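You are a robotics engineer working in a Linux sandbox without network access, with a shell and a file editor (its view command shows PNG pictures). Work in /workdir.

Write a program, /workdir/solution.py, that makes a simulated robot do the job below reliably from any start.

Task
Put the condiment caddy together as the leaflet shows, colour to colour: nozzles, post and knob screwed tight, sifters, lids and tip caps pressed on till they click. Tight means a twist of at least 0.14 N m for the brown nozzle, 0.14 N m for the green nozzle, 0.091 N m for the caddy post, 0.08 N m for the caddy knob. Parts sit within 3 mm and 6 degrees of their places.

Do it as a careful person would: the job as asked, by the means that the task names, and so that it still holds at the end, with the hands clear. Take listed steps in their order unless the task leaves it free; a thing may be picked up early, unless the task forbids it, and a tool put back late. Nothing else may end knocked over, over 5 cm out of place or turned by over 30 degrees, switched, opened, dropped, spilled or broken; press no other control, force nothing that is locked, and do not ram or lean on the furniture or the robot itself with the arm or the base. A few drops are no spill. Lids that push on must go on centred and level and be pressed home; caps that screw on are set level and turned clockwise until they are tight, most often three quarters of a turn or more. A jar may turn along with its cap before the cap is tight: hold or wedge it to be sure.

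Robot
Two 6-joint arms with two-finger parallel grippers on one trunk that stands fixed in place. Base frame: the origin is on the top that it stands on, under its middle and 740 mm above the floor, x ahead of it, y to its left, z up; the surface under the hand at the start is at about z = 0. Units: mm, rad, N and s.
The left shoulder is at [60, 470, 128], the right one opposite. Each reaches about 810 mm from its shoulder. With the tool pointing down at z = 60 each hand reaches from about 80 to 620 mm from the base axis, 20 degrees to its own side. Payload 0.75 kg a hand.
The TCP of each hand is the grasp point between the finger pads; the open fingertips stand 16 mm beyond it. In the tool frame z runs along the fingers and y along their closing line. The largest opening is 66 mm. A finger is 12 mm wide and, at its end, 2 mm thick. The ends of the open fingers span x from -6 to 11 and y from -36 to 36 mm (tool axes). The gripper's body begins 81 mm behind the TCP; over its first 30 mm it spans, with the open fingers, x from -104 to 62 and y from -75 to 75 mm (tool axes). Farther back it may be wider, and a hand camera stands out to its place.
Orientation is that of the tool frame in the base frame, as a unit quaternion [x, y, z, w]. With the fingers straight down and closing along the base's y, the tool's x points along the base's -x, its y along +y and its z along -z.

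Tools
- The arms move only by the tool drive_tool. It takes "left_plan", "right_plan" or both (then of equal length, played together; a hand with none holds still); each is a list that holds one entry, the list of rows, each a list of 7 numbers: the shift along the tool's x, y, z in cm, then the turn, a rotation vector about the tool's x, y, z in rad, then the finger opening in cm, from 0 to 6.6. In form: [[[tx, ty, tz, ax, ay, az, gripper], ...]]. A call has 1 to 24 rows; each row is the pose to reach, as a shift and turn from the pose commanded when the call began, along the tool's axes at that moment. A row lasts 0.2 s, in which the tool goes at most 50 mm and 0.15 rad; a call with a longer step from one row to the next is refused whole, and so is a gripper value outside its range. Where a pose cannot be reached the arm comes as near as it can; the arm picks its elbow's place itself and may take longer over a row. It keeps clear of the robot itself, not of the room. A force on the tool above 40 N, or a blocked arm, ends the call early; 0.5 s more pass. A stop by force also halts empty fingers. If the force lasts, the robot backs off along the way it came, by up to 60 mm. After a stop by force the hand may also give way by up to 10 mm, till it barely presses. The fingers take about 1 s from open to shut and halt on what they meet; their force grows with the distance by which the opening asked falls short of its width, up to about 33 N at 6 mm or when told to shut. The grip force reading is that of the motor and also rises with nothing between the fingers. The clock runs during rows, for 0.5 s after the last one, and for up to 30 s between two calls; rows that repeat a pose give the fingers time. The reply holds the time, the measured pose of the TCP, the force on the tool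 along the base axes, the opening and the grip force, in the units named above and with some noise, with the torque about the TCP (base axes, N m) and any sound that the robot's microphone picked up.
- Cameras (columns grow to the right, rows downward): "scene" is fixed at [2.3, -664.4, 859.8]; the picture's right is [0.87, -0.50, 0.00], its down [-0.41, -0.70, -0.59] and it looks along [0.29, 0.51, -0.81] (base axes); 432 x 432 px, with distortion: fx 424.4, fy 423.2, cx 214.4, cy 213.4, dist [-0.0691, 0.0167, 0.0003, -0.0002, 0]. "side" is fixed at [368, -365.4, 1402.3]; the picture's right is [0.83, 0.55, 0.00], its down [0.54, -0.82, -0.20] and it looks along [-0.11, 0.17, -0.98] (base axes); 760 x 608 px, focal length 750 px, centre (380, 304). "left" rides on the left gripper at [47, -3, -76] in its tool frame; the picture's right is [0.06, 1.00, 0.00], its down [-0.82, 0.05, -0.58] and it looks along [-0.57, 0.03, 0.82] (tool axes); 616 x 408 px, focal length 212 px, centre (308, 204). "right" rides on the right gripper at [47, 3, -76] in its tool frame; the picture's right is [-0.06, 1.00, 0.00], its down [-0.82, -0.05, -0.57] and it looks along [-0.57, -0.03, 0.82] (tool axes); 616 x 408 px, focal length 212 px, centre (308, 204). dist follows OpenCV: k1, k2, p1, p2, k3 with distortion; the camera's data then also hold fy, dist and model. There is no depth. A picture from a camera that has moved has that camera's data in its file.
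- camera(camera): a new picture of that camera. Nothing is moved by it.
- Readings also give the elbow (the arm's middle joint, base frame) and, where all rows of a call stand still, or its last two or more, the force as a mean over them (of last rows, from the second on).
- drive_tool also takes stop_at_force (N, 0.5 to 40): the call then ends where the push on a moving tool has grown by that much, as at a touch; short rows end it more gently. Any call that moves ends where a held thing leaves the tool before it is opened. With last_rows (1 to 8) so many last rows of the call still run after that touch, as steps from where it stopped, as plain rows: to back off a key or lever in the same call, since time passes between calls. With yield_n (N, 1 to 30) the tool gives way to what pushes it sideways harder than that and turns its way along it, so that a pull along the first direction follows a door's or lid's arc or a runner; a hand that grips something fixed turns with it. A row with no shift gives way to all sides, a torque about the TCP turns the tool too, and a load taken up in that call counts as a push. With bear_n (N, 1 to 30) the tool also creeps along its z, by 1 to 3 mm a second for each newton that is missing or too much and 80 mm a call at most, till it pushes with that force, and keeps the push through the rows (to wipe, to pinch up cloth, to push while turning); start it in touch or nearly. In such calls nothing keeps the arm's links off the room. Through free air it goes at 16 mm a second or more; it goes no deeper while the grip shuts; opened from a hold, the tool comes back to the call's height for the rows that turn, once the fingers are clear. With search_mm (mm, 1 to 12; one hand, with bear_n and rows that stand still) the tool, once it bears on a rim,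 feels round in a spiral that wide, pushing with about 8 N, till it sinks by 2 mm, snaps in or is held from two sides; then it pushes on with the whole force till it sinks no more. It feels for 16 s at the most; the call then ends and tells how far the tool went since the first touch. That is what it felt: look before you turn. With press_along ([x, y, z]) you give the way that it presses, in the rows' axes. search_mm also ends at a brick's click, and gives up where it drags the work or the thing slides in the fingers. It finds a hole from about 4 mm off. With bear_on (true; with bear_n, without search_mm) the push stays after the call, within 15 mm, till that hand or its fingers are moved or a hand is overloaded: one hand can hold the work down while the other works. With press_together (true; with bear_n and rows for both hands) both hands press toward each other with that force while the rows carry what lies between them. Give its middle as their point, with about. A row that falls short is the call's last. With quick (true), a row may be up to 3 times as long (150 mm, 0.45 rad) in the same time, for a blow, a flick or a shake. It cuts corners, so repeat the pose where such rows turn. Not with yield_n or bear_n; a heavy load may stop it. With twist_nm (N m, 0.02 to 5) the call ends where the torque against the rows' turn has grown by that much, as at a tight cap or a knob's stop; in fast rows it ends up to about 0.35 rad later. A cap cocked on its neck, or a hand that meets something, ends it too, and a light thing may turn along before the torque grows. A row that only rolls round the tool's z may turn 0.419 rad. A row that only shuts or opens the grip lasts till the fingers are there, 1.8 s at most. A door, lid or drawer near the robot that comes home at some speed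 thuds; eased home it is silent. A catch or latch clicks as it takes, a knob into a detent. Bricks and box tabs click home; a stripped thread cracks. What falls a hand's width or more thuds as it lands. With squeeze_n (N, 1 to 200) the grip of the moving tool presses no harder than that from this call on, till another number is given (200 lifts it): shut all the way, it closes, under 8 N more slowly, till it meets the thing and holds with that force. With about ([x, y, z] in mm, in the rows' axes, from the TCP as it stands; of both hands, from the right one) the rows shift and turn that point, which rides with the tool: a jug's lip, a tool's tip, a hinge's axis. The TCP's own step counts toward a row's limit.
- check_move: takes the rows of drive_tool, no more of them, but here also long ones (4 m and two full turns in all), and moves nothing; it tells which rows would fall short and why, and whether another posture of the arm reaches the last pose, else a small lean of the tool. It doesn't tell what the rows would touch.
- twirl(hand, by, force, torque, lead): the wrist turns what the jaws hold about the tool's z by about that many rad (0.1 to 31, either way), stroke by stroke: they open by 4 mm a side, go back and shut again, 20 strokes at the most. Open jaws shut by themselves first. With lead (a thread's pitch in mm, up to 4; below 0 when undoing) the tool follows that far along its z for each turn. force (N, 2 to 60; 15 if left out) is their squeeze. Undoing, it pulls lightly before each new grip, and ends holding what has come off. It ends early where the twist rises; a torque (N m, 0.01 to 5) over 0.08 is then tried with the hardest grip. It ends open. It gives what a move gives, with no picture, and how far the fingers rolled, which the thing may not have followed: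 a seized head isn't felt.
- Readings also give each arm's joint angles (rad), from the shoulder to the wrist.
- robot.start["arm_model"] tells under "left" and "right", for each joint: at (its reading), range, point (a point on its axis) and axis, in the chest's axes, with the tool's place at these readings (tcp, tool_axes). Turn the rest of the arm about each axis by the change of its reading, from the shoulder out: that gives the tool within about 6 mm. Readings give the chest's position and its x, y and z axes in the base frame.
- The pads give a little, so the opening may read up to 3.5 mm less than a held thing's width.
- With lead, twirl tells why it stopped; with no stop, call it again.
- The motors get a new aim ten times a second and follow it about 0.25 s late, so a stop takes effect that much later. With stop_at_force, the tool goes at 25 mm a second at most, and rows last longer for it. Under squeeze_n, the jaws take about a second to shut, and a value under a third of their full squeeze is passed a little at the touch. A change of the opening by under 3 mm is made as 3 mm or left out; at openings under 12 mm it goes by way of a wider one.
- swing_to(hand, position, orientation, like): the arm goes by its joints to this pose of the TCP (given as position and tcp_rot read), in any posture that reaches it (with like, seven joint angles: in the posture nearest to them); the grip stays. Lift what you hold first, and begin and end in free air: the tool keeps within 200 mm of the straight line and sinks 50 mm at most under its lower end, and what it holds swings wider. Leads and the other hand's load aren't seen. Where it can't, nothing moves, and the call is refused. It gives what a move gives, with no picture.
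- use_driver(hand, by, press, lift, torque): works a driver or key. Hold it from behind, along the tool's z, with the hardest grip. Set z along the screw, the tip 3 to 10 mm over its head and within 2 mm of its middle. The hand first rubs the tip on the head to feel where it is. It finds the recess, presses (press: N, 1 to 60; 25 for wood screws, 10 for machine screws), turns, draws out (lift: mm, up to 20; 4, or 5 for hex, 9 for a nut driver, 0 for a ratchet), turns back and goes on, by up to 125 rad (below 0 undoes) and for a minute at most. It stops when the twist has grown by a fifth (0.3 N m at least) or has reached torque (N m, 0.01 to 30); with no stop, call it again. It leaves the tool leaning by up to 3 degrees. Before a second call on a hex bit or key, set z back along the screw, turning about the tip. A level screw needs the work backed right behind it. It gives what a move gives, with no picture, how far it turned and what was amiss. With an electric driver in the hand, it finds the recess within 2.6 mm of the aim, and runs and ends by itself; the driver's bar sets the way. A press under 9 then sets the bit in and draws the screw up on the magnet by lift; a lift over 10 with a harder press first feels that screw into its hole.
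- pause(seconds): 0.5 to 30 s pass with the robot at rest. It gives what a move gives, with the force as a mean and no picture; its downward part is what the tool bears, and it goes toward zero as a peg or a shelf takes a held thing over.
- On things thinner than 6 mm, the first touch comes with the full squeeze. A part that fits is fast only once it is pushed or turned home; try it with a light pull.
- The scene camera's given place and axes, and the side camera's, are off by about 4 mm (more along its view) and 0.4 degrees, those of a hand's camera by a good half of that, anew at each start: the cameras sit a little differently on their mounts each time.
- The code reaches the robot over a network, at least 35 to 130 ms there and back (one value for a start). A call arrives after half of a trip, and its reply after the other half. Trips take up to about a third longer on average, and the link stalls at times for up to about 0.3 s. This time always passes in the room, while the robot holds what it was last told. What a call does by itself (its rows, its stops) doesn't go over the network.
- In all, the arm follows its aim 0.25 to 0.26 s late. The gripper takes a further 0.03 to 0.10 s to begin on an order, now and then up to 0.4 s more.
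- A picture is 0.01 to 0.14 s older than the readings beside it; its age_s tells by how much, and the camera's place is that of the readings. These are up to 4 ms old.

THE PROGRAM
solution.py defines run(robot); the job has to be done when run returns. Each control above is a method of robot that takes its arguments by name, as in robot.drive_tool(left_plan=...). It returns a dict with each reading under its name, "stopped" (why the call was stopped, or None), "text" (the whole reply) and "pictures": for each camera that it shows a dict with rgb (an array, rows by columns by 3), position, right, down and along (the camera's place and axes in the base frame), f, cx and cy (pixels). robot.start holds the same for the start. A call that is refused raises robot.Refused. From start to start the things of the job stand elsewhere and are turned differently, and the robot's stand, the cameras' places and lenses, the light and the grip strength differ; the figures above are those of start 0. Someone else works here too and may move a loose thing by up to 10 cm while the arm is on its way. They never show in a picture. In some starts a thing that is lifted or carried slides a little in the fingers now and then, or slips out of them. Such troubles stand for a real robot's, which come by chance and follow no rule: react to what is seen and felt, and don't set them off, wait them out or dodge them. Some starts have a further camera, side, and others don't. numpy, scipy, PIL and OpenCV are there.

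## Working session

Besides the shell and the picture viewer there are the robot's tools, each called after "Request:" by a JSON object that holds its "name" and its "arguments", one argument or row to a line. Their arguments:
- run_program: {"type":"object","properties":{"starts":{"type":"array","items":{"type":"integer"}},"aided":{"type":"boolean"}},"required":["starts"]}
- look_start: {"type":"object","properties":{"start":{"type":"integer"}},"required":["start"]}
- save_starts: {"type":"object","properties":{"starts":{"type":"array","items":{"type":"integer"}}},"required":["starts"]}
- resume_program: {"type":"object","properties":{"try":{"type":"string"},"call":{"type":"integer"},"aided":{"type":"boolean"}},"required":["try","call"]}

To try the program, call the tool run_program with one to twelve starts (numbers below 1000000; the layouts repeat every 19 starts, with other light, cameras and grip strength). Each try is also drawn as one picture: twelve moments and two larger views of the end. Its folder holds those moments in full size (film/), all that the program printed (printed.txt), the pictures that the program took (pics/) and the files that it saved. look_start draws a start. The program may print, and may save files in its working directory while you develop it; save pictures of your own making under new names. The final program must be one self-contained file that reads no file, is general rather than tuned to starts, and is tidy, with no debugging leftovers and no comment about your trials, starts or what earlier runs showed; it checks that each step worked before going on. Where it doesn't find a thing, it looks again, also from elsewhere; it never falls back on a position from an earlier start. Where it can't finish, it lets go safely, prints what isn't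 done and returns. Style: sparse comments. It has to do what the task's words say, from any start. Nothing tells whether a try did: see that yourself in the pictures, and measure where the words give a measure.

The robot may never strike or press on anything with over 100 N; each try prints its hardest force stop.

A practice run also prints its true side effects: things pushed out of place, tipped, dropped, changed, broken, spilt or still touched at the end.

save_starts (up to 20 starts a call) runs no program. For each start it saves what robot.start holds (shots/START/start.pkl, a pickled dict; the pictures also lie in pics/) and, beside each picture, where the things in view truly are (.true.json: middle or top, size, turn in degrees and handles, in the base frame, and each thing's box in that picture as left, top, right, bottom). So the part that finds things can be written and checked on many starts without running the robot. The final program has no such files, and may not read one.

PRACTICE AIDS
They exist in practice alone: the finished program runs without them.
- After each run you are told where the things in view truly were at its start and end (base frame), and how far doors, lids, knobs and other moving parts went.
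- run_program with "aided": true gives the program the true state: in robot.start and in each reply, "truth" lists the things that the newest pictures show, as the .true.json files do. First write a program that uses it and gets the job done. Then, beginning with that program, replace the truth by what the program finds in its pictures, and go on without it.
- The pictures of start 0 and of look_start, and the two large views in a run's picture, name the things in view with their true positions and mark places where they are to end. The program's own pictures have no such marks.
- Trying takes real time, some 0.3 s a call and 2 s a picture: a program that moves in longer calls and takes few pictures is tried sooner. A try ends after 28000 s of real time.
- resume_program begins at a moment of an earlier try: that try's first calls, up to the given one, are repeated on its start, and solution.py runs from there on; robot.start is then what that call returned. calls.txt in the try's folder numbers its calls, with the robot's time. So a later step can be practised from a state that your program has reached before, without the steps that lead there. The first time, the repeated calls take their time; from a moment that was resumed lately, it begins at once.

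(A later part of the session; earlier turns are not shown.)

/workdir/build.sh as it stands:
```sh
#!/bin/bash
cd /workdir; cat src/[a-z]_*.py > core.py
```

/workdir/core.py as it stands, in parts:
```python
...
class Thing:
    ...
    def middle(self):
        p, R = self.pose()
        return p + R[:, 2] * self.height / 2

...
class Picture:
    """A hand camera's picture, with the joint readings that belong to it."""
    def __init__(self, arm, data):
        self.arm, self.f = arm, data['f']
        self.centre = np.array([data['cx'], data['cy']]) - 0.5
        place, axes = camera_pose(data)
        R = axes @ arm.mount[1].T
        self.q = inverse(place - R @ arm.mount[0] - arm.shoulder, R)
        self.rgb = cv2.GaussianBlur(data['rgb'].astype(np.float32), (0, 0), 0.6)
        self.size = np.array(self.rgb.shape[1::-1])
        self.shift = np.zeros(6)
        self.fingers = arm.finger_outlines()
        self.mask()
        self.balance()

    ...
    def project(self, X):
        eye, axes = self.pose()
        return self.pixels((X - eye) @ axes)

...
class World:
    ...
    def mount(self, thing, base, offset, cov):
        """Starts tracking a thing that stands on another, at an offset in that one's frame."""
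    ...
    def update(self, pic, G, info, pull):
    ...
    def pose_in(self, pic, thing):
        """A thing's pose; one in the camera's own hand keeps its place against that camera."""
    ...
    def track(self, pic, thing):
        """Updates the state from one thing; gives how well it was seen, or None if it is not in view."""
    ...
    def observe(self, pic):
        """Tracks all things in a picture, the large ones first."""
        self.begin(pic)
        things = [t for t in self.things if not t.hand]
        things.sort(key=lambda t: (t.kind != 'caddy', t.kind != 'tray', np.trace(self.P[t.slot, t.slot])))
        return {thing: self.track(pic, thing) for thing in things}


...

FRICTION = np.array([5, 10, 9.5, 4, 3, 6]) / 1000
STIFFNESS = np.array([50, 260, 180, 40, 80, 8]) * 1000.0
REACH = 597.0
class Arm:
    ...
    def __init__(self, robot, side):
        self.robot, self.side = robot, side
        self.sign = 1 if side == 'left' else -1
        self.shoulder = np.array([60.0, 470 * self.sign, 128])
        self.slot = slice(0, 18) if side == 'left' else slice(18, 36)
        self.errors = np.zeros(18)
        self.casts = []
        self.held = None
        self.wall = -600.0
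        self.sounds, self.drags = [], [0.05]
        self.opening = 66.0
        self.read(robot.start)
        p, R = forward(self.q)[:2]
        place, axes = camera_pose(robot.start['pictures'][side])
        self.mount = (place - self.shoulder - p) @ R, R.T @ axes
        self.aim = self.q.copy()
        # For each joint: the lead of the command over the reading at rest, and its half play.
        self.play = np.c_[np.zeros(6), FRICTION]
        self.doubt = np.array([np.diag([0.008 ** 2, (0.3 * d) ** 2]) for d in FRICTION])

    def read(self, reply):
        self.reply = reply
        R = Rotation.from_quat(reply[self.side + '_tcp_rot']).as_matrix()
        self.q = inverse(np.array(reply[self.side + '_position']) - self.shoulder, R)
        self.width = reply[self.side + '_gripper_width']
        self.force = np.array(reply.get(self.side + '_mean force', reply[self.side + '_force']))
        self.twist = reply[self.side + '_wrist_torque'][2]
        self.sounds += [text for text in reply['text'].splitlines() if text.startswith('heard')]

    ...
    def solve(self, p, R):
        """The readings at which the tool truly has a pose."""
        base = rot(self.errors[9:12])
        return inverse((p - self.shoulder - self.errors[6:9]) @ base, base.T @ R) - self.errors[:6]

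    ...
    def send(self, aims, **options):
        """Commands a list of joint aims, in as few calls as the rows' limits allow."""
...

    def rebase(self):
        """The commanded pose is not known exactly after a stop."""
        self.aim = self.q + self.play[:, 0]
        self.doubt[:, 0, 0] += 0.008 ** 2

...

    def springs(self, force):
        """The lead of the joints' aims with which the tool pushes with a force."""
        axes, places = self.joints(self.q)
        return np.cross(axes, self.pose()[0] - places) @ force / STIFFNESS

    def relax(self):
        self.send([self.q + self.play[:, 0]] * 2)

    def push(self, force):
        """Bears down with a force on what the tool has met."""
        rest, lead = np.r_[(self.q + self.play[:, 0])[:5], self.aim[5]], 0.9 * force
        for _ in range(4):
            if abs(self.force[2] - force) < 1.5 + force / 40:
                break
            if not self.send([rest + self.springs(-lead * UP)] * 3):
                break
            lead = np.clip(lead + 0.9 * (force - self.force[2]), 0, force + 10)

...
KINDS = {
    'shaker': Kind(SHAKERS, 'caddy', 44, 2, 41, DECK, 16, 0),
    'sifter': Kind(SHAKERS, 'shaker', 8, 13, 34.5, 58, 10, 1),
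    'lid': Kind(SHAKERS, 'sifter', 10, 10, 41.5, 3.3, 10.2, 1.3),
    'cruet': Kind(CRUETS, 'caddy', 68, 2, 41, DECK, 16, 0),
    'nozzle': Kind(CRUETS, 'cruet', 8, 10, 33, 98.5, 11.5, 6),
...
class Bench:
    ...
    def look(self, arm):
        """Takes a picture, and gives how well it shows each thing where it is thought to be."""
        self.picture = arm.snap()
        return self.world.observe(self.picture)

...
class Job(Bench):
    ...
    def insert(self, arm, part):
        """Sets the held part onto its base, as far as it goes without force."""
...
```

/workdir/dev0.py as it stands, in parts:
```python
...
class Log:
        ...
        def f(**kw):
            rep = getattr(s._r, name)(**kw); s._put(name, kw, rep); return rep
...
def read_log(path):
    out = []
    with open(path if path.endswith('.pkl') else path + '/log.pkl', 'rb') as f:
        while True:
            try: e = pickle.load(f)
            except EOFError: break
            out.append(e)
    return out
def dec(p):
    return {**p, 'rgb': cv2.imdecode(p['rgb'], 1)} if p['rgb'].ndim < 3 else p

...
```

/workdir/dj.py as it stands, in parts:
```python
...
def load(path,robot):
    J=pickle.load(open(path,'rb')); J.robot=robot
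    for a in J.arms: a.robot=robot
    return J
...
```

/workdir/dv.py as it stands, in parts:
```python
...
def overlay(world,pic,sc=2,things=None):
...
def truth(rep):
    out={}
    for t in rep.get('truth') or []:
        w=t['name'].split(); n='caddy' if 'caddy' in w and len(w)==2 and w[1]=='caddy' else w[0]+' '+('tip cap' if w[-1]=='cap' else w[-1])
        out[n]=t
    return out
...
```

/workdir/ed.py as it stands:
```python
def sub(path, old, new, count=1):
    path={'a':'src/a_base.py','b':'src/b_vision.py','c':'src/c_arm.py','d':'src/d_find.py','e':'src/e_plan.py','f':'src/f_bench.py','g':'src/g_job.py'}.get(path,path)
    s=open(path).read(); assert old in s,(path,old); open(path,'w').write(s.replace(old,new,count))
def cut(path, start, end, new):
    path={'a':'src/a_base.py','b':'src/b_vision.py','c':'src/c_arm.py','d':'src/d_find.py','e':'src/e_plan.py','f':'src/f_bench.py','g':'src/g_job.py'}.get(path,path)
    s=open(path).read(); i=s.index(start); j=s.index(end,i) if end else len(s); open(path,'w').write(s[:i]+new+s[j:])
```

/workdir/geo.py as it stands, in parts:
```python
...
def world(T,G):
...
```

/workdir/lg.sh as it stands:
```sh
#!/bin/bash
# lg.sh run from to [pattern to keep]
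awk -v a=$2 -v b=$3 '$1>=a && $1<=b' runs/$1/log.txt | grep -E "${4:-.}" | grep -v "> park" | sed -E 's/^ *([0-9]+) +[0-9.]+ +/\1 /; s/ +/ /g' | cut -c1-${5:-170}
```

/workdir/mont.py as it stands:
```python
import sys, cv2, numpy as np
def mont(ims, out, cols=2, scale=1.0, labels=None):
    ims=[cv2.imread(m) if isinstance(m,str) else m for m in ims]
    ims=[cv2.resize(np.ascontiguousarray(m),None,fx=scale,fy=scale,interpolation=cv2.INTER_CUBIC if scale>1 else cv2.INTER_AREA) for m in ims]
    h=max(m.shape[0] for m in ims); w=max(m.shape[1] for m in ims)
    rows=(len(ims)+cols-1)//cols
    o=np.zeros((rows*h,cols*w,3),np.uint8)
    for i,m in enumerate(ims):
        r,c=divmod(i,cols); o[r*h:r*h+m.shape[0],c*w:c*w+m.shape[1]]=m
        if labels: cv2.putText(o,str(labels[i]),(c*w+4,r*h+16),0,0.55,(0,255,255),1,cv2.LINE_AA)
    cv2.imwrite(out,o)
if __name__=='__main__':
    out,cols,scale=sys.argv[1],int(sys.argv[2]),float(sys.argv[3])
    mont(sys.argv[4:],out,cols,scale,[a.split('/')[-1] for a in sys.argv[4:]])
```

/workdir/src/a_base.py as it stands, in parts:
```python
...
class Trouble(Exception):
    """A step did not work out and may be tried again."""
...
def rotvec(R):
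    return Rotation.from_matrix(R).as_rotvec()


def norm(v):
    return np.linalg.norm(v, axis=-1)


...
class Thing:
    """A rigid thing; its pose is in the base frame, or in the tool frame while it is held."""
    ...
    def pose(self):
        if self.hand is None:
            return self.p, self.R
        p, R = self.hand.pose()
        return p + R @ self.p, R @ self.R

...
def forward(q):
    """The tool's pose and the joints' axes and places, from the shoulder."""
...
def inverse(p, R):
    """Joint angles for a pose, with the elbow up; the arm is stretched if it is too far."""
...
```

```bash
cd /workdir && git init -q 2>/dev/null; git add src dev.py >/dev/null 2>&1; git -c user.name=a -c user.email=a@b commit -qm "before fixes" ; python3 - <<'EOF'
from ed import *
s=open('src/a_base.py').read()
s+='''

def refine(q, p, R):
    """Joint angles near q that agree with a pose, whose place is read more finely than they are."""
    at, turned, axes, places = forward(q)
    J = np.c_[np.cross(axes, at - places) / 100, axes].T
    return q + np.linalg.solve(J.T @ J + np.eye(6), J.T @ np.r_[(p - at) / 100, rotvec(R @ turned.T)])


def lags(q):
    """By how much each joint's aim must lead it against gravity, and against friction."""
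    p, _, _, places = forward(q)
    far = (norm(places[4, :2]) + norm(p[:2])) / 600 - 1
    return np.array([(0, -11 - 16 * far, -8, 0, 0, 0), (4.5, 8.7 + 5.5 * far, 7.5, 0.3, 0.7, 4)]) / 1000
'''
open('src/a_base.py','w').write(s)
sub('b','self.q = inverse(place - R @ arm.mount[0] - arm.shoulder, R)','self.q = refine(arm.q, place - R @ arm.mount[0] - arm.shoulder, R)')
sub('c','FRICTION = np.array([5, 10, 9.5, 4, 3, 6]) / 1000\n','')
cut('c','        self.aim = self.q.copy()','    def read','''        # For each joint: what its aim's lead lacks, and a factor on its friction.
        self.play = np.c_[np.zeros(6), np.ones(6)]
        self.doubt = np.array([np.diag([0.003 ** 2, 0.2 ** 2])] * 6)
        self.rebase()

''')
sub('c',"        self.q = inverse(np.array(reply[self.side + '_position']) - self.shoulder, R)\n","""        angles = np.delete(reply[self.side + '_joint angles'], 2) * [-self.sign, 1, 1, -self.sign, 1, -self.sign]
        self.q = refine(angles, np.array(reply[self.side + '_position']) - self.shoulder, R)
""")
cut('c','    def rebase','    def springs','''    def lead(self, q, ways=0):
        """The aim with which the arm comes to rest at q, its joints coming from these ways."""
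        sag, friction = lags(q)
        return q + sag + self.play[:, 0] + ways * friction * self.play[:, 1]

    def rebase(self):
        """The commanded pose is not known exactly at the start and after a stop."""
        self.aim = self.lead(self.q)
        self.doubt[:, 0, 0] += 0.005 ** 2

    def leads(self, route):
        """Aims for a route, each joint led through its play; and the way that each joint went last."""
        aim, last, ways, aims = self.aim, self.q, np.zeros(6), []
        for q in route:
            moving = abs(q - last) > [0.0008, 0.0008, 0.001, 0.0015, 0.0015, 0.004]
            ways = np.where(moving, np.sign(q - last), ways)
            aim = np.where(moving, self.lead(q, ways), aim)
            last = np.where(moving, q, last)
            aims.append(aim)
        return aims, ways

    def learn(self, before, ways):
        """Learns each joint's play from where it came to rest in free air."""
        miss = np.clip(self.aim - self.lead(self.q, ways), -0.012, 0.012)
        for i in np.flatnonzero(ways):
            self.doubt[i] += np.diag([(0.003 * abs(self.q - before).max()) ** 2 + 0.0006 ** 2, 0.01 ** 2])
            h = np.array([1, ways[i] * lags(self.q)[1, i]])
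            k = self.doubt[i] @ h / (h @ self.doubt[i] @ h + 0.003 ** 2)
            self.play[i] += k * miss[i]
            self.doubt[i] -= np.outer(k, h @ self.doubt[i])
        self.play[:, 1] = np.clip(self.play[:, 1], 0.5, 2)

    def move(self, poses, speed=30.0, within=None):
        """Goes through poses in free air, and corrects the last one till it is within some mm."""
        p, R = poses[-1]
        for _ in range(4):
            route = self.route(poses, speed)
            if len(route) > 1 and abs(route[-1] - route[-2]).max() > 0.02:
                route = np.insert(route, -1, 0.8 * route[-1] + 0.2 * route[-2], 0)
            before = self.q
            aims, ways = self.leads(route)
            if not self.send(aims):
                raise Trouble(f'the {self.side} arm was stopped: {self.reply["stopped"]}')
            at, turned = self.pose()
            if self.force[2] > 10 and at[2] > p[2]:
                return
            self.learn(before, ways)
            if within is None or (norm((at - p) * [1, 1, 0.5]) < within and norm(rotvec(turned.T @ R)) < 0.012 * within):
                return
            poses = [(p, R)]

''')
sub('c',"self.send([self.q + self.play[:, 0]] * 2)","self.send([self.lead(self.q)] * 2)")
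sub('c',"np.r_[(self.q + self.play[:, 0])[:5], self.aim[5]]","np.r_[self.lead(self.q)[:5], self.aim[5]]")
EOF
./build.sh
cat >> dv.py <<'EOF'
import pickle, glob
_L={}
def getlog(run):
    if run not in _L: _L[run]=read_log('runs/'+run)
    return _L[run]
def fresh(J):
    for t in J.world.things+J.parts:
        n=Thing(t.kind,t.colour)
        for k,v in n.__dict__.items():
            if k in('pieces','radius','height','extent') or k not in t.__dict__: t.__dict__[k]=v
        if t in J.parts: t.spec=KINDS[t.kind]
def looks(run):
    return sorted(int(f.split('/')[-1][:4]) for f in glob.glob(f'runs/{run}/ck/* look.ck'))
def ckload(run,n):
    L=getlog(run); J=pickle.load(open(f'runs/{run}/ck/{n:04d} look.ck','rb')); fresh(J)
    side=L[n][1]['camera']; arm=J.arms[side=='right']
    pic=Picture(arm,dec(L[n][2]['pictures'][side])); pic.q=arm.q
    T={}
    for k in range(max(n-0,0),n+1): T.update(truth(L[k][2]))
    return J,pic,T
EOF
./lg.sh 023_start7 574 690 "LOOK|TROUBLE|===" 260; ./lg.sh 023_start5 1679 1750 "LOOK|TROUBLE|===" 260
```

```text
574 LOOK {'caddy': 0.54, 'yellow lid': 0.62, 'red shaker': 0.15, 'red lid': 0.36, 'green tip cap': 0.64, 'yellow shaker': 0.54, 'green nozzle': 0.79, 'socket': 0.34, 'post': 0.81, 'green cruet': 0.54}
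574 === install brown cruet
577 LOOK {'caddy': 0.4, 'green nozzle': 0.51, 'socket': 0.5, 'post': 0.69, 'brown cruet': 0.48}
580 LOOK {'green nozzle': 0.54, 'socket': 0.51, 'post': 0.71, 'brown cruet': 0.43}
588 LOOK {'socket': 0.52, 'post': 0.63}
590 LOOK {'red shaker': 0.4, 'red lid': 0.78, 'grey lid': 0.63, 'brown nozzle': 0.34, 'socket': 0.58, 'post': 0.73}
602 LOOK {'caddy': 0.5, 'grey shaker': 0.3, 'red lid': 0.83, 'grey lid': 0.78, 'red shaker': 0.39, 'brown nozzle': 0.72, 'socket': 0.53, 'green cruet': 0.72, 'post': 0.66, 'brown cruet': 0.38}
605 LOOK {'caddy': 0.49, 'grey shaker': 0.52, 'grey lid': 0.73, 'red lid': 0.79, 'red shaker': 0.4, 'brown nozzle': 0.74, 'green cruet': 0.67, 'socket': 0.41, 'post': 0.67, 'brown cruet': 0.37}
605 TROUBLE the brown cruet is not where it was
605 TROUBLE the brown cruet is not where it was
608 === install brown cruet
611 LOOK {'caddy': 0.5, 'grey shaker': 0.5, 'grey lid': 0.71, 'red lid': 0.76, 'red shaker': 0.55, 'brown nozzle': 0.73, 'green cruet': 0.56, 'socket': 0.37, 'post': 0.64}
613 LOOK {'caddy': 0.54, 'grey shaker': 0.55, 'grey lid': 0.73, 'red lid': 0.7, 'yellow lid': 0.79, 'red shaker': 0.55, 'brown nozzle': 0.77, 'green tip cap': 0.75, 'blue shaker': 0.46, 'blue lid': 0.8, 'socket': 0.34, 'post': 0.63, 'knob': 0.66}
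615 LOOK {'caddy': 0.62, 'grey shaker': 0.62, 'grey lid': 0.69, 'red lid': 0.76, 'red shaker': 0.54, 'green cruet': 0.54, 'green nozzle': 0.81, 'brown tip cap': 0.83}
618 LOOK {'caddy': 0.47, 'grey shaker': 0.49, 'grey lid': 0.74, 'red lid': 0.79, 'red shaker': 0.37, 'brown nozzle': 0.74, 'green cruet': 0.65, 'socket': 0.49, 'post': 0.61, 'brown cruet': 0.38}
618 TROUBLE the brown cruet is not where it was
618 TROUBLE the brown cruet is not where it was
621 === install brown cruet
624 LOOK {'caddy': 0.5, 'grey shaker': 0.5, 'grey lid': 0.74, 'red lid': 0.77, 'red shaker': 0.54, 'brown nozzle': 0.75, 'green cruet': 0.61, 'socket': 0.42, 'post': 0.62}
626 LOOK {'caddy': 0.56, 'grey shaker': 0.55, 'grey lid': 0.72, 'red lid': 0.73, 'red shaker': 0.56, 'yellow lid': 0.77, 'brown nozzle': 0.77, 'green tip cap': 0.81, 'blue shaker': 0.45, 'blue lid': 0.82, 'socket': 0.36, 'post': 0.64, 'knob': 0.67}
628 LOOK {'caddy': 0.63, 'grey shaker': 0.61, 'grey lid': 0.69, 'red lid': 0.77, 'red shaker': 0.55, 'green cruet': 0.53, 'green nozzle': 0.8, 'brown tip cap': 0.83}
631 LOOK {'caddy': 0.47, 'grey shaker': 0.54, 'grey lid': 0.77, 'red lid': 0.8, 'red shaker': 0.43, 'brown nozzle': 0.72, 'green cruet': 0.68, 'socket': 0.5, 'post': 0.65, 'brown cruet': 0.39}
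631 TROUBLE the brown cruet is not where it was
631 TROUBLE the brown cruet is not where it was
634 === install brown cruet
637 LOOK {'caddy': 0.5, 'grey shaker': 0.52, 'grey lid': 0.76, 'red lid': 0.75, 'red shaker': 0.61, 'brown nozzle': 0.76, 'green cruet': 0.6, 'socket': 0.44, 'post': 0.65}
639 LOOK {'caddy': 0.56, 'grey shaker': 0.55, 'grey lid': 0.73, 'red lid': 0.73, 'red shaker': 0.5, 'yellow lid': 0.78, 'brown nozzle': 0.76, 'blue shaker': 0.43, 'green tip cap': 0.75, 'blue lid': 0.85, 'socket': 0.35, 'post': 0.65, 'knob': 0.65}
641 LOOK {'caddy': 0.62, 'grey shaker': 0.67, 'grey lid': 0.69, 'red lid': 0.77, 'red shaker': 0.47, 'green cruet': 0.53, 'green nozzle': 0.8, 'brown tip cap': 0.82}
644 LOOK {'caddy': 0.47, 'grey shaker': 0.54, 'grey lid': 0.78, 'red lid': 0.8, 'red shaker': 0.46, 'brown nozzle': 0.76, 'green cruet': 0.69, 'socket': 0.44, 'post': 0.62, 'brown cruet': 0.36}
644 TROUBLE the brown cruet is not where it was
644 TROUBLE the brown cruet is not where it was
647 === install brown cruet
650 LOOK {'caddy': 0.5, 'grey shaker': 0.56, 'grey lid': 0.73, 'red lid': 0.75, 'red shaker': 0.5, 'brown nozzle': 0.78, 'green cruet': 0.57, 'socket': 0.43, 'post': 0.62}
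652 LOOK {'caddy': 0.55, 'grey shaker': 0.52, 'grey lid': 0.69, 'red lid': 0.7, 'red shaker': 0.56, 'yellow lid': 0.78, 'brown nozzle': 0.77, 'blue shaker': 0.46, 'blue lid': 0.81, 'green tip cap': 0.75, 'socket': 0.34, 'post': 0.59, 'knob': 0.68}
654 LOOK {'caddy': 0.61, 'grey shaker': 0.61, 'grey lid': 0.69, 'red lid': 0.79, 'red shaker': 0.58, 'green cruet': 0.51, 'green nozzle': 0.8, 'brown tip cap': 0.82}
657 LOOK {'caddy': 0.48, 'grey shaker': 0.49, 'grey lid': 0.75, 'red lid': 0.77, 'red shaker': 0.36, 'brown nozzle': 0.76, 'green cruet': 0.67, 'socket': 0.48, 'post': 0.63, 'brown cruet': 0.39}
657 TROUBLE the brown cruet is not where it was
657 TROUBLE the brown cruet is not where it was
660 === install brown cruet
663 LOOK {'caddy': 0.5, 'grey shaker': 0.61, 'grey lid': 0.77, 'red lid': 0.79, 'red shaker': 0.71, 'brown nozzle': 0.78, 'green cruet': 0.61, 'socket': 0.42, 'post': 0.66}
665 LOOK {'caddy': 0.55, 'grey shaker': 0.53, 'grey lid': 0.74, 'red lid': 0.78, 'red shaker': 0.47, 'yellow lid': 0.81, 'brown nozzle': 0.77, 'blue shaker': 0.47, 'blue lid': 0.83, 'green tip cap': 0.76, 'socket': 0.33, 'post': 0.63, 'knob': 0.68}
667 LOOK {'caddy': 0.64, 'grey shaker': 0.61, 'grey lid': 0.72, 'red lid': 0.8, 'red shaker': 0.58, 'green cruet': 0.49, 'green nozzle': 0.8, 'brown tip cap': 0.83}
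670 LOOK {'caddy': 0.49, 'grey shaker': 0.56, 'grey lid': 0.75, 'red lid': 0.8, 'red shaker': 0.46, 'brown nozzle': 0.74, 'green cruet': 0.65, 'socket': 0.43, 'post': 0.67, 'brown cruet': 0.37}
670 TROUBLE the brown cruet is not where it was
670 TROUBLE the brown cruet is not where it was
673 === install brown cruet
676 LOOK {'caddy': 0.49, 'grey shaker': 0.48, 'grey lid': 0.7, 'red lid': 0.79, 'red shaker': 0.58, 'brown nozzle': 0.79, 'green cruet': 0.52, 'socket': 0.42, 'post': 0.6}
678 LOOK {'caddy': 0.56, 'grey shaker': 0.59, 'grey lid': 0.73, 'red lid': 0.75, 'red shaker': 0.48, 'yellow lid': 0.77, 'blue lid': 0.84, 'blue shaker': 0.48, 'brown nozzle': 0.77, 'green tip cap': 0.81, 'socket': 0.37, 'post': 0.63, 'knob': 0.65}
680 LOOK {'caddy': 0.62, 'grey shaker': 0.64, 'grey lid': 0.72, 'red lid': 0.78, 'red shaker': 0.43, 'green cruet': 0.56, 'green nozzle': 0.79, 'brown tip cap': 0.83}
683 LOOK {'caddy': 0.49, 'grey shaker': 0.53, 'grey lid': 0.76, 'red lid': 0.79, 'red shaker': 0.36, 'brown nozzle': 0.73, 'green cruet': 0.65, 'socket': 0.46, 'post': 0.64, 'brown cruet': 0.37}
683 TROUBLE the brown cruet is not where it was
683 TROUBLE the brown cruet is not where it was
686 === install green nozzle
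689 LOOK {'caddy': 0.49, 'red lid': 0.67, 'red shaker': 0.58, 'yellow lid': 0.81, 'green cruet': 0.67, 'socket': 0.45, 'brown tip cap': 0.81, 'green nozzle': 0.72}
1679 === install post
1682 LOOK {'caddy': 0.11, 'green cruet': 0.42, 'brown cruet': 0.11, 'socket': 0.45, 'post': 0.67}
1687 LOOK {'caddy': 0.14, 'green cruet': 0.47, 'brown cruet': 0.06, 'socket': 0.58, 'post': 0.63}
1695 LOOK {'caddy': 0.12, 'brown cruet': 0.03, 'socket': 0.64}
1697 LOOK {'green cruet': 0.05, 'brown cruet': 0.19}
1707 LOOK {'caddy': 0.23, 'red lid': 0.38, 'grey lid': 0.27, 'grey shaker': 0.33, 'green cruet': 0.15, 'brown cruet': 0.21, 'green nozzle': 0.23, 'knob': 0.73, 'post': 0.26}
1710 LOOK {'caddy': 0.33, 'red lid': 0.29, 'grey lid': 0.35, 'grey shaker': 0.51, 'green cruet': 0.2, 'brown cruet': 0.22, 'green nozzle': 0.2, 'brown tip cap': 0.88, 'post': 0.29}
1710 TROUBLE the post is not where it was
1710 TROUBLE the post is not where it was
1713 === install post
1716 LOOK {'caddy': 0.38, 'red lid': 0.28, 'grey lid': 0.41, 'grey shaker': 0.55, 'green cruet': 0.14, 'brown cruet': 0.2, 'green nozzle': 0.13, 'brown tip cap': 0.84, 'knob': 0.77}
1718 LOOK {'caddy': 0.34, 'red lid': 0.25, 'grey lid': 0.2, 'blue lid': 0.43, 'grey shaker': 0.16, 'green cruet': 0.16, 'brown cruet': 0.17, 'socket': 0.52, 'knob': 0.78}
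1720 LOOK {'caddy': 0.33, 'red lid': 0.13, 'grey lid': 0.38, 'blue lid': 0.67, 'yellow lid': 0.3, 'yellow shaker': 0.18, 'grey shaker': 0.31, 'blue shaker': 0.28, 'green cruet': 0.11, 'brown cruet': 0.19, 'green nozzle': 0.16, 'brown tip cap': 0.81}
1722 LOOK {'caddy': 0.37, 'red lid': 0.31, 'grey lid': 0.36, 'blue lid': 0.47, 'grey shaker': 0.45, 'green cruet': 0.11, 'brown cruet': 0.22, 'green nozzle': 0.15, 'brown tip cap': 0.84, 'knob': 0.77}
1724 LOOK {'caddy': 0.34, 'red lid': 0.28, 'grey lid': 0.2, 'blue lid': 0.52, 'red shaker': 0.51, 'grey shaker': 0.18, 'blue shaker': 0.17, 'green cruet': 0.2, 'brown cruet': 0.17, 'socket': 0.49, 'knob': 0.78}
1726 LOOK {'caddy': 0.27, 'red lid': 0.11, 'grey lid': 0.41, 'blue lid': 0.65, 'yellow lid': 0.3, 'yellow shaker': 0.17, 'grey shaker': 0.26, 'blue shaker': 0.31, 'green cruet': 0.15, 'brown cruet': 0.16, 'green nozzle': 0.14, 'brown tip cap': 0.79}
1729 LOOK {'caddy': 0.32, 'red lid': 0.36, 'grey lid': 0.31, 'blue lid': 0.63, 'green cruet': 0.19, 'brown cruet': 0.2, 'green nozzle': 0.22, 'brown tip cap': 0.87, 'post': 0.27}
1729 TROUBLE the post is not where it was
1729 TROUBLE the post is not where it was
1732 === install post
1734 LOOK {'caddy': 0.34, 'red lid': 0.24, 'grey lid': 0.36, 'blue lid': 0.73, 'yellow lid': 0.59, 'grey shaker': 0.51, 'green cruet': 0.15, 'brown cruet': 0.25, 'green nozzle': 0.21, 'brown tip cap': 0.88, 'knob': 0.8}
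1736 LOOK {'caddy': 0.34, 'red lid': 0.25, 'grey lid': 0.25, 'grey shaker': 0.27, 'green cruet': 0.19, 'brown cruet': 0.2, 'knob': 0.8}
1738 LOOK {'caddy': 0.35, 'red lid': 0.17, 'grey lid': 0.35, 'blue lid': 0.62, 'yellow lid': 0.39, 'grey shaker': 0.33, 'yellow shaker': 0.22, 'blue shaker': 0.37, 'green cruet': 0.18, 'brown cruet': 0.17, 'green nozzle': 0.17, 'brown tip cap': 0.84}
1741 LOOK {'caddy': 0.32, 'red lid': 0.28, 'grey lid': 0.32, 'blue lid': 0.41, 'grey shaker': 0.45, 'green cruet': 0.11, 'brown cruet': 0.22, 'green nozzle': 0.11, 'brown tip cap': 0.85}
1743 LOOK {'caddy': 0.31, 'red lid': 0.29, 'grey lid': 0.24, 'blue lid': 0.55, 'grey shaker': 0.19, 'blue shaker': 0.24, 'green cruet': 0.18, 'brown cruet': 0.18, 'socket': 0.53, 'knob': 0.79}
1745 LOOK {'caddy': 0.29, 'red lid': 0.1, 'grey lid': 0.41, 'blue lid': 0.68, 'yellow lid': 0.31, 'grey shaker': 0.37, 'yellow shaker': 0.18, 'blue shaker': 0.29, 'green cruet': 0.15, 'brown cruet': 0.15, 'green nozzle': 0.13, 'brown tip cap': 0.81}
1748 LOOK {'caddy': 0.32, 'red lid': 0.37, 'grey lid': 0.34, 'blue lid': 0.67, 'green cruet': 0.17, 'brown cruet': 0.21, 'green nozzle': 0.21, 'brown tip cap': 0.87, 'post': 0.27}
1748 TROUBLE the post is not where it was
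1748 TROUBLE the post is not where it wasbash: git: command not found
```

```bash
cd /workdir && cp -r src src_v1 && cat > t26.py <<'EOF'
from dv import *
# t26.py run:n:name ... -> crops round a thing, raw and overlaid
ims=[];lab=[]
for a in sys.argv[1:]:
    run,n,name=a.split(':'); J,pic,T=ckload(run if '_' in run else '023_start'+run,int(n)); W=J.world
    t=[t for t in W.things if t.name==name.replace('_',' ')][0]
    Q=W.observe(pic); sc=3
    if t.hand: Q[t]=W.track(pic,t)
    p,R=W.pose_in(pic,t); uv=pic.project(p+R[:,2]*t.height*.6); x,y=np.clip(uv-[65,65],0,pic.size-[130,130]).astype(int)
    im=overlay(W,pic,sc,[t]); raw=overlay(W,pic,sc,[Thing('knob','wood',[9999,0,0])])
    ims+=[m[y*sc:(y+130)*sc,x*sc:(x+130)*sc] for m in (raw,im)]; lab+=[a,f'{Q[t] or 0:.2f}']
    print(a,Q[t],t.middle(),T.get(t.name,{}).get('centre'))
mont(ims,'v/m.png',4,1,lab)
EOF
OMP_NUM_THREADS=1 python3 t26.py 7:605:brown_cruet 7:580:brown_cruet 0:668:green_cruet 5:1707:post 7:999:post 5:1687:post
```

```text
7:605:brown_cruet 0.3733763051563003 [150.3  -13.22  55.  ] [151.0, -15.0, 55.0]
7:580:brown_cruet 0.4258730080649553 [ 374.36 -247.74   59.19] [374.0, -250.0, 59.0]
0:668:green_cruet 0.41368122626537884 [150.03 -31.98  55.07] [156.0, -31.0, 55.0]
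5:1707:post 0.2636609079356368 [150.63   0.26  83.5 ] None
7:999:post 0.2524835003246509 [135.88 -14.12  83.5 ] None
5:1687:post 0.6314727437246942 [ 424.59 -161.7    87.92] None
```

View /workdir/v/m.png

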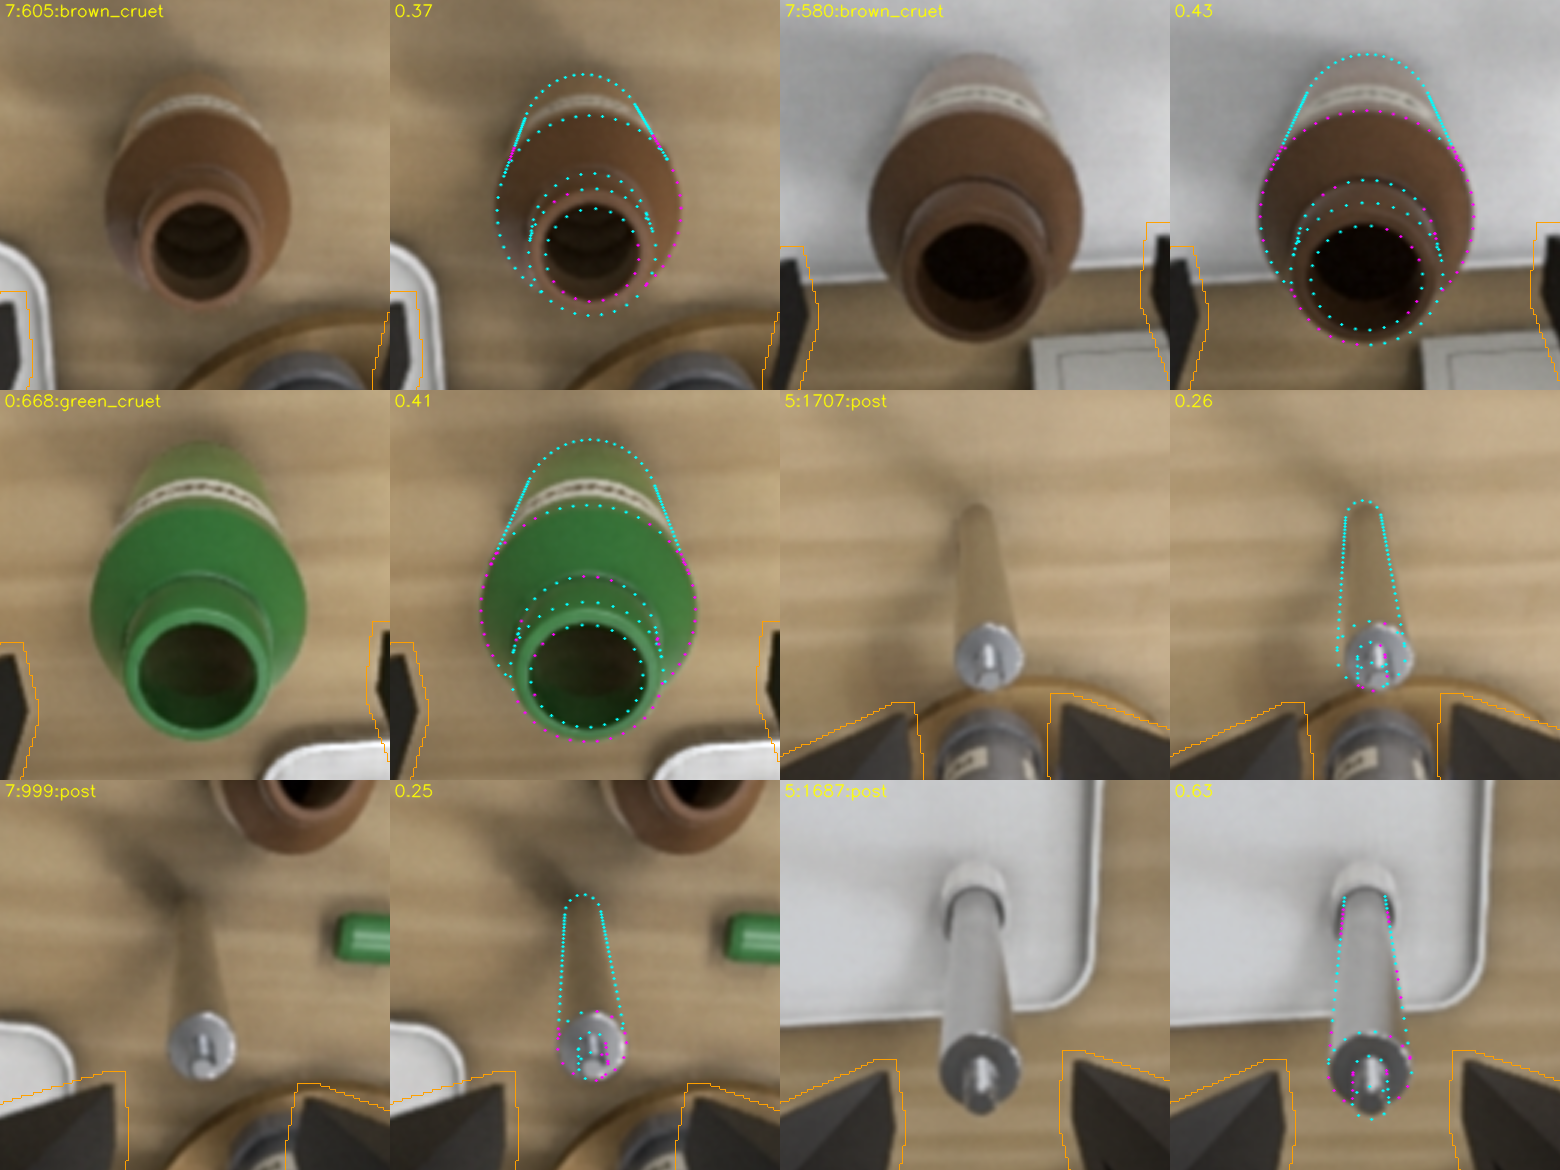

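```bash
cd /workdir && cat moved.py; python3 - <<'EOF'
from dv import *
L=getlog('023_start5'); last=None
for n,(name,kw,rep) in enumerate(L):
    T=truth(rep)
    if 'caddy' in T:
        c=T['caddy']; k=[k for k in c if 'turn' in k or 'yaw' in k][0]; v=np.r_[c['centre'],c[k]]
        if last is None or abs(v-last).max()>1.5: print(n,v); last=v
EOF
./lg.sh 023_start5 1477 1680 "LOOK|TROUBLE|===|> take|> set_d|> insert|click|snap" 200 | head -40
```

```text
from dv import *
import glob,re
for run in sorted(sum((glob.glob('runs/'+a+'*') for a in sys.argv[1:]),[])):
    try: L=read_log(run)
    except Exception as e: continue
    work={}
    for l in open(run+'/log.txt'):
        if '=== install' in l: work[int(l.split()[0])]=l.split('install ')[1].strip()
    last={}; cur=None; touched=set()
    for n,(name,kw,rep) in enumerate(L):
        cur=work.get(n-1,cur)
        for k,t in truth(rep).items():
            c=np.array(t['centre'])
            if k in last and norm(c-last[k][1])>4:
                ws=[v for m,v in work.items() if m<n]
                if k not in ws or (k!=cur and k not in [v for m,v in work.items() if last[k][0]-400<m<n][-3:]): print(run[5:],k,last[k][0],last[k][1],'->',n,c,'during',cur)
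            last[k]=(n,c)
0 [364.  -2.  16. -91.]
36 [317.  21.  16. -98.]
37 [314.  22.  16. -98.]
741 [313.  24.  16. -98.]
981 [311.  23.  16. -99.]
1118 [ 311.   22.   16. -101.]
1477 === install green tip cap
1477 > take Grip(left,green tip cap,yaw 3.14,lean 0.79,open 31.5)
1479 LOOK {'caddy': 0.37, 'grey lid': 0.36, 'blue lid': 0.49, 'yellow lid': 0.35, 'yellow shaker': 0.4, 'green tip cap': 0.83}
1485 LOOK {'caddy': 0.43, 'blue lid': 0.58, 'yellow lid': 0.42, 'yellow shaker': 0.81, 'green tip cap': 0.81}
1489 LOOK {'caddy': 0.32, 'blue lid': 0.65, 'yellow lid': 0.43, 'yellow shaker': 0.83, 'blue shaker': 0.21}
1489 > set_down left
1492 LOOK {'caddy': 0.24, 'grey shaker': 0.4}
1504 LOOK {'caddy': 0.29, 'grey shaker': 0.19, 'blue shaker': 0.62, 'green tip cap': 0.71}
1504 > take Grip(left,green tip cap,yaw 0.00,lean 0.00,open 31.5)
1506 LOOK {'caddy': 0.32, 'blue lid': 0.59, 'yellow lid': 0.43, 'blue shaker': 0.32, 'green cruet': 0.13, 'brown cruet': 0.11, 'green tip cap': 0.8}
1509 LOOK {'caddy': 0.32, 'blue lid': 0.13, 'grey shaker': 0.15, 'blue shaker': 0.17, 'yellow shaker': 0.21, 'blue sifter': 0.36, 'green tip cap': 0.77}
1517 LOOK {'caddy': 0.31, 'blue lid': 0.19, 'blue shaker': 0.11, 'blue sifter': 0.37}
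1517 > insert left green tip cap
1519 LOOK {'caddy': 0.23, 'red lid': 0.09, 'yellow lid': 0.36, 'red shaker': 0.11, 'yellow shaker': 0.45, 'green cruet': 0.26, 'brown cruet': 0.14, 'green nozzle': 0.12, 'socket': 0.39, 'post': 0.74}
1523 LOOK {'caddy': 0.26, 'red lid': 0.08, 'yellow lid': 0.43, 'red shaker': 0.08, 'yellow shaker': 0.46, 'green cruet': 0.21, 'brown cruet': 0.11, 'green nozzle': 0.12, 'socket': 0.38, 'post': 0.7}
1615 > click left green tip cap
1616 l 3 [370.1 39.9 149.6] tilt [ 0.1 -0.7] q6 -0.96 F [ 3. -5. 10.3] T 0.01 w 17.8 heard: snap stops so far: 2, the hardest at 40 N
1620 LOOK {'caddy': 0.25, 'red lid': 0.12, 'yellow lid': 0.39, 'red shaker': 0.11, 'yellow shaker': 0.46, 'brown cruet': 0.13, 'socket': 0.43, 'post': 0.71, 'green cruet': 0.21, 'green nozzle': 0.17, 
1622 LOOK {'caddy': 0.27, 'red lid': 0.14, 'yellow lid': 0.38, 'red shaker': 0.18, 'yellow shaker': 0.48, 'blue shaker': 0.16, 'brown cruet': 0.14, 'socket': 0.42, 'post': 0.73, 'green cruet': 0.26, '
1625 === install green tip cap
1627 LOOK {'caddy': 0.24, 'red lid': 0.06, 'yellow lid': 0.26, 'yellow shaker': 0.09, 'brown cruet': 0.1, 'socket': 0.43, 'post': 0.76, 'green cruet': 0.37, 'green nozzle': 0.21}
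1629 LOOK {'caddy': 0.32, 'blue lid': 0.58, 'yellow lid': 0.55, 'yellow shaker': 0.57, 'blue shaker': 0.34, 'brown cruet': 0.2, 'green cruet': 0.54, 'green nozzle': 0.11}
1631 LOOK {'caddy': 0.28, 'grey lid': 0.2, 'blue lid': 0.41, 'yellow lid': 0.44, 'grey shaker': 0.43, 'blue shaker': 0.37, 'brown cruet': 0.17, 'socket': 0.35, 'post': 0.67, 'green cruet': 0.51, 'gree
1634 === install green tip cap
1636 LOOK {'caddy': 0.24, 'red lid': 0.13, 'yellow lid': 0.4, 'red shaker': 0.24, 'yellow shaker': 0.56, 'blue shaker': 0.29, 'brown cruet': 0.15, 'green cruet': 0.34, 'socket': 0.45, 'post': 0.68, 'g
1638 LOOK {'caddy': 0.33, 'grey lid': 0.26, 'blue lid': 0.64, 'yellow lid': 0.51, 'red shaker': 0.23, 'yellow shaker': 0.38, 'blue shaker': 0.39, 'brown cruet': 0.25, 'green cruet': 0.46, 'green nozzl
1640 LOOK {'caddy': 0.23, 'red lid': 0.13, 'grey lid': 0.17, 'blue lid': 0.42, 'yellow lid': 0.37, 'red shaker': 0.27, 'grey shaker': 0.41, 'blue shaker': 0.45, 'brown cruet': 0.12, 'green cruet': 0.4
1643 === install green tip cap
1645 LOOK {'caddy': 0.24, 'red lid': 0.15, 'yellow lid': 0.34, 'red shaker': 0.26, 'yellow shaker': 0.39, 'green cruet': 0.38, 'brown cruet': 0.14, 'socket': 0.47, 'post': 0.74, 'green nozzle': 0.24}
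1647 LOOK {'caddy': 0.38, 'blue lid': 0.69, 'yellow lid': 0.53, 'yellow shaker': 0.5, 'blue shaker': 0.28, 'green cruet': 0.34, 'brown cruet': 0.22, 'green nozzle': 0.15}
1649 LOOK {'caddy': 0.3, 'red lid': 0.15, 'grey lid': 0.17, 'blue lid': 0.43, 'yellow lid': 0.37, 'red shaker': 0.27, 'grey shaker': 0.33, 'blue shaker': 0.41, 'green cruet': 0.53, 'brown cruet': 0.12
1652 === install green tip cap
1654 LOOK {'caddy': 0.25, 'red lid': 0.13, 'yellow lid': 0.41, 'red shaker': 0.29, 'yellow shaker': 0.53, 'blue shaker': 0.24, 'green cruet': 0.33, 'brown cruet': 0.15, 'socket': 0.43, 'green nozzle':
1656 LOOK {'caddy': 0.35, 'grey lid': 0.26, 'blue lid': 0.65, 'yellow lid': 0.47, 'yellow shaker': 0.37, 'blue shaker': 0.33, 'green cruet': 0.42, 'brown cruet': 0.24, 'green nozzle': 0.11}
1658 LOOK {'caddy': 0.26, 'red lid': 0.21, 'grey lid': 0.2, 'blue lid': 0.49, 'yellow lid': 0.4, 'red shaker': 0.26, 'grey shaker': 0.52, 'blue shaker': 0.56, 'green cruet': 0.51, 'brown cruet': 0.11,
1661 === install green tip cap
1663 LOOK {'caddy': 0.22, 'red lid': 0.16, 'yellow lid': 0.31, 'yellow shaker': 0.2, 'green cruet': 0.49, 'brown cruet': 0.13, 'green nozzle': 0.25, 'socket': 0.35, 'post': 0.72}
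1665 LOOK {'caddy': 0.38, 'blue lid': 0.72, 'yellow lid': 0.49, 'yellow shaker': 0.41, 'blue shaker': 0.31, 'green cruet': 0.6, 'brown cruet': 0.19, 'green nozzle': 0.13}
1667 LOOK {'caddy': 0.27, 'red lid': 0.15, 'grey lid': 0.22, 'blue lid': 0.53, 'yellow lid': 0.44, 'red shaker': 0.36, 'grey shaker': 0.36, 'blue shaker': 0.47, 'green cruet': 0.54, 'brown cruet': 0.1
1670 === install green tip cap
```

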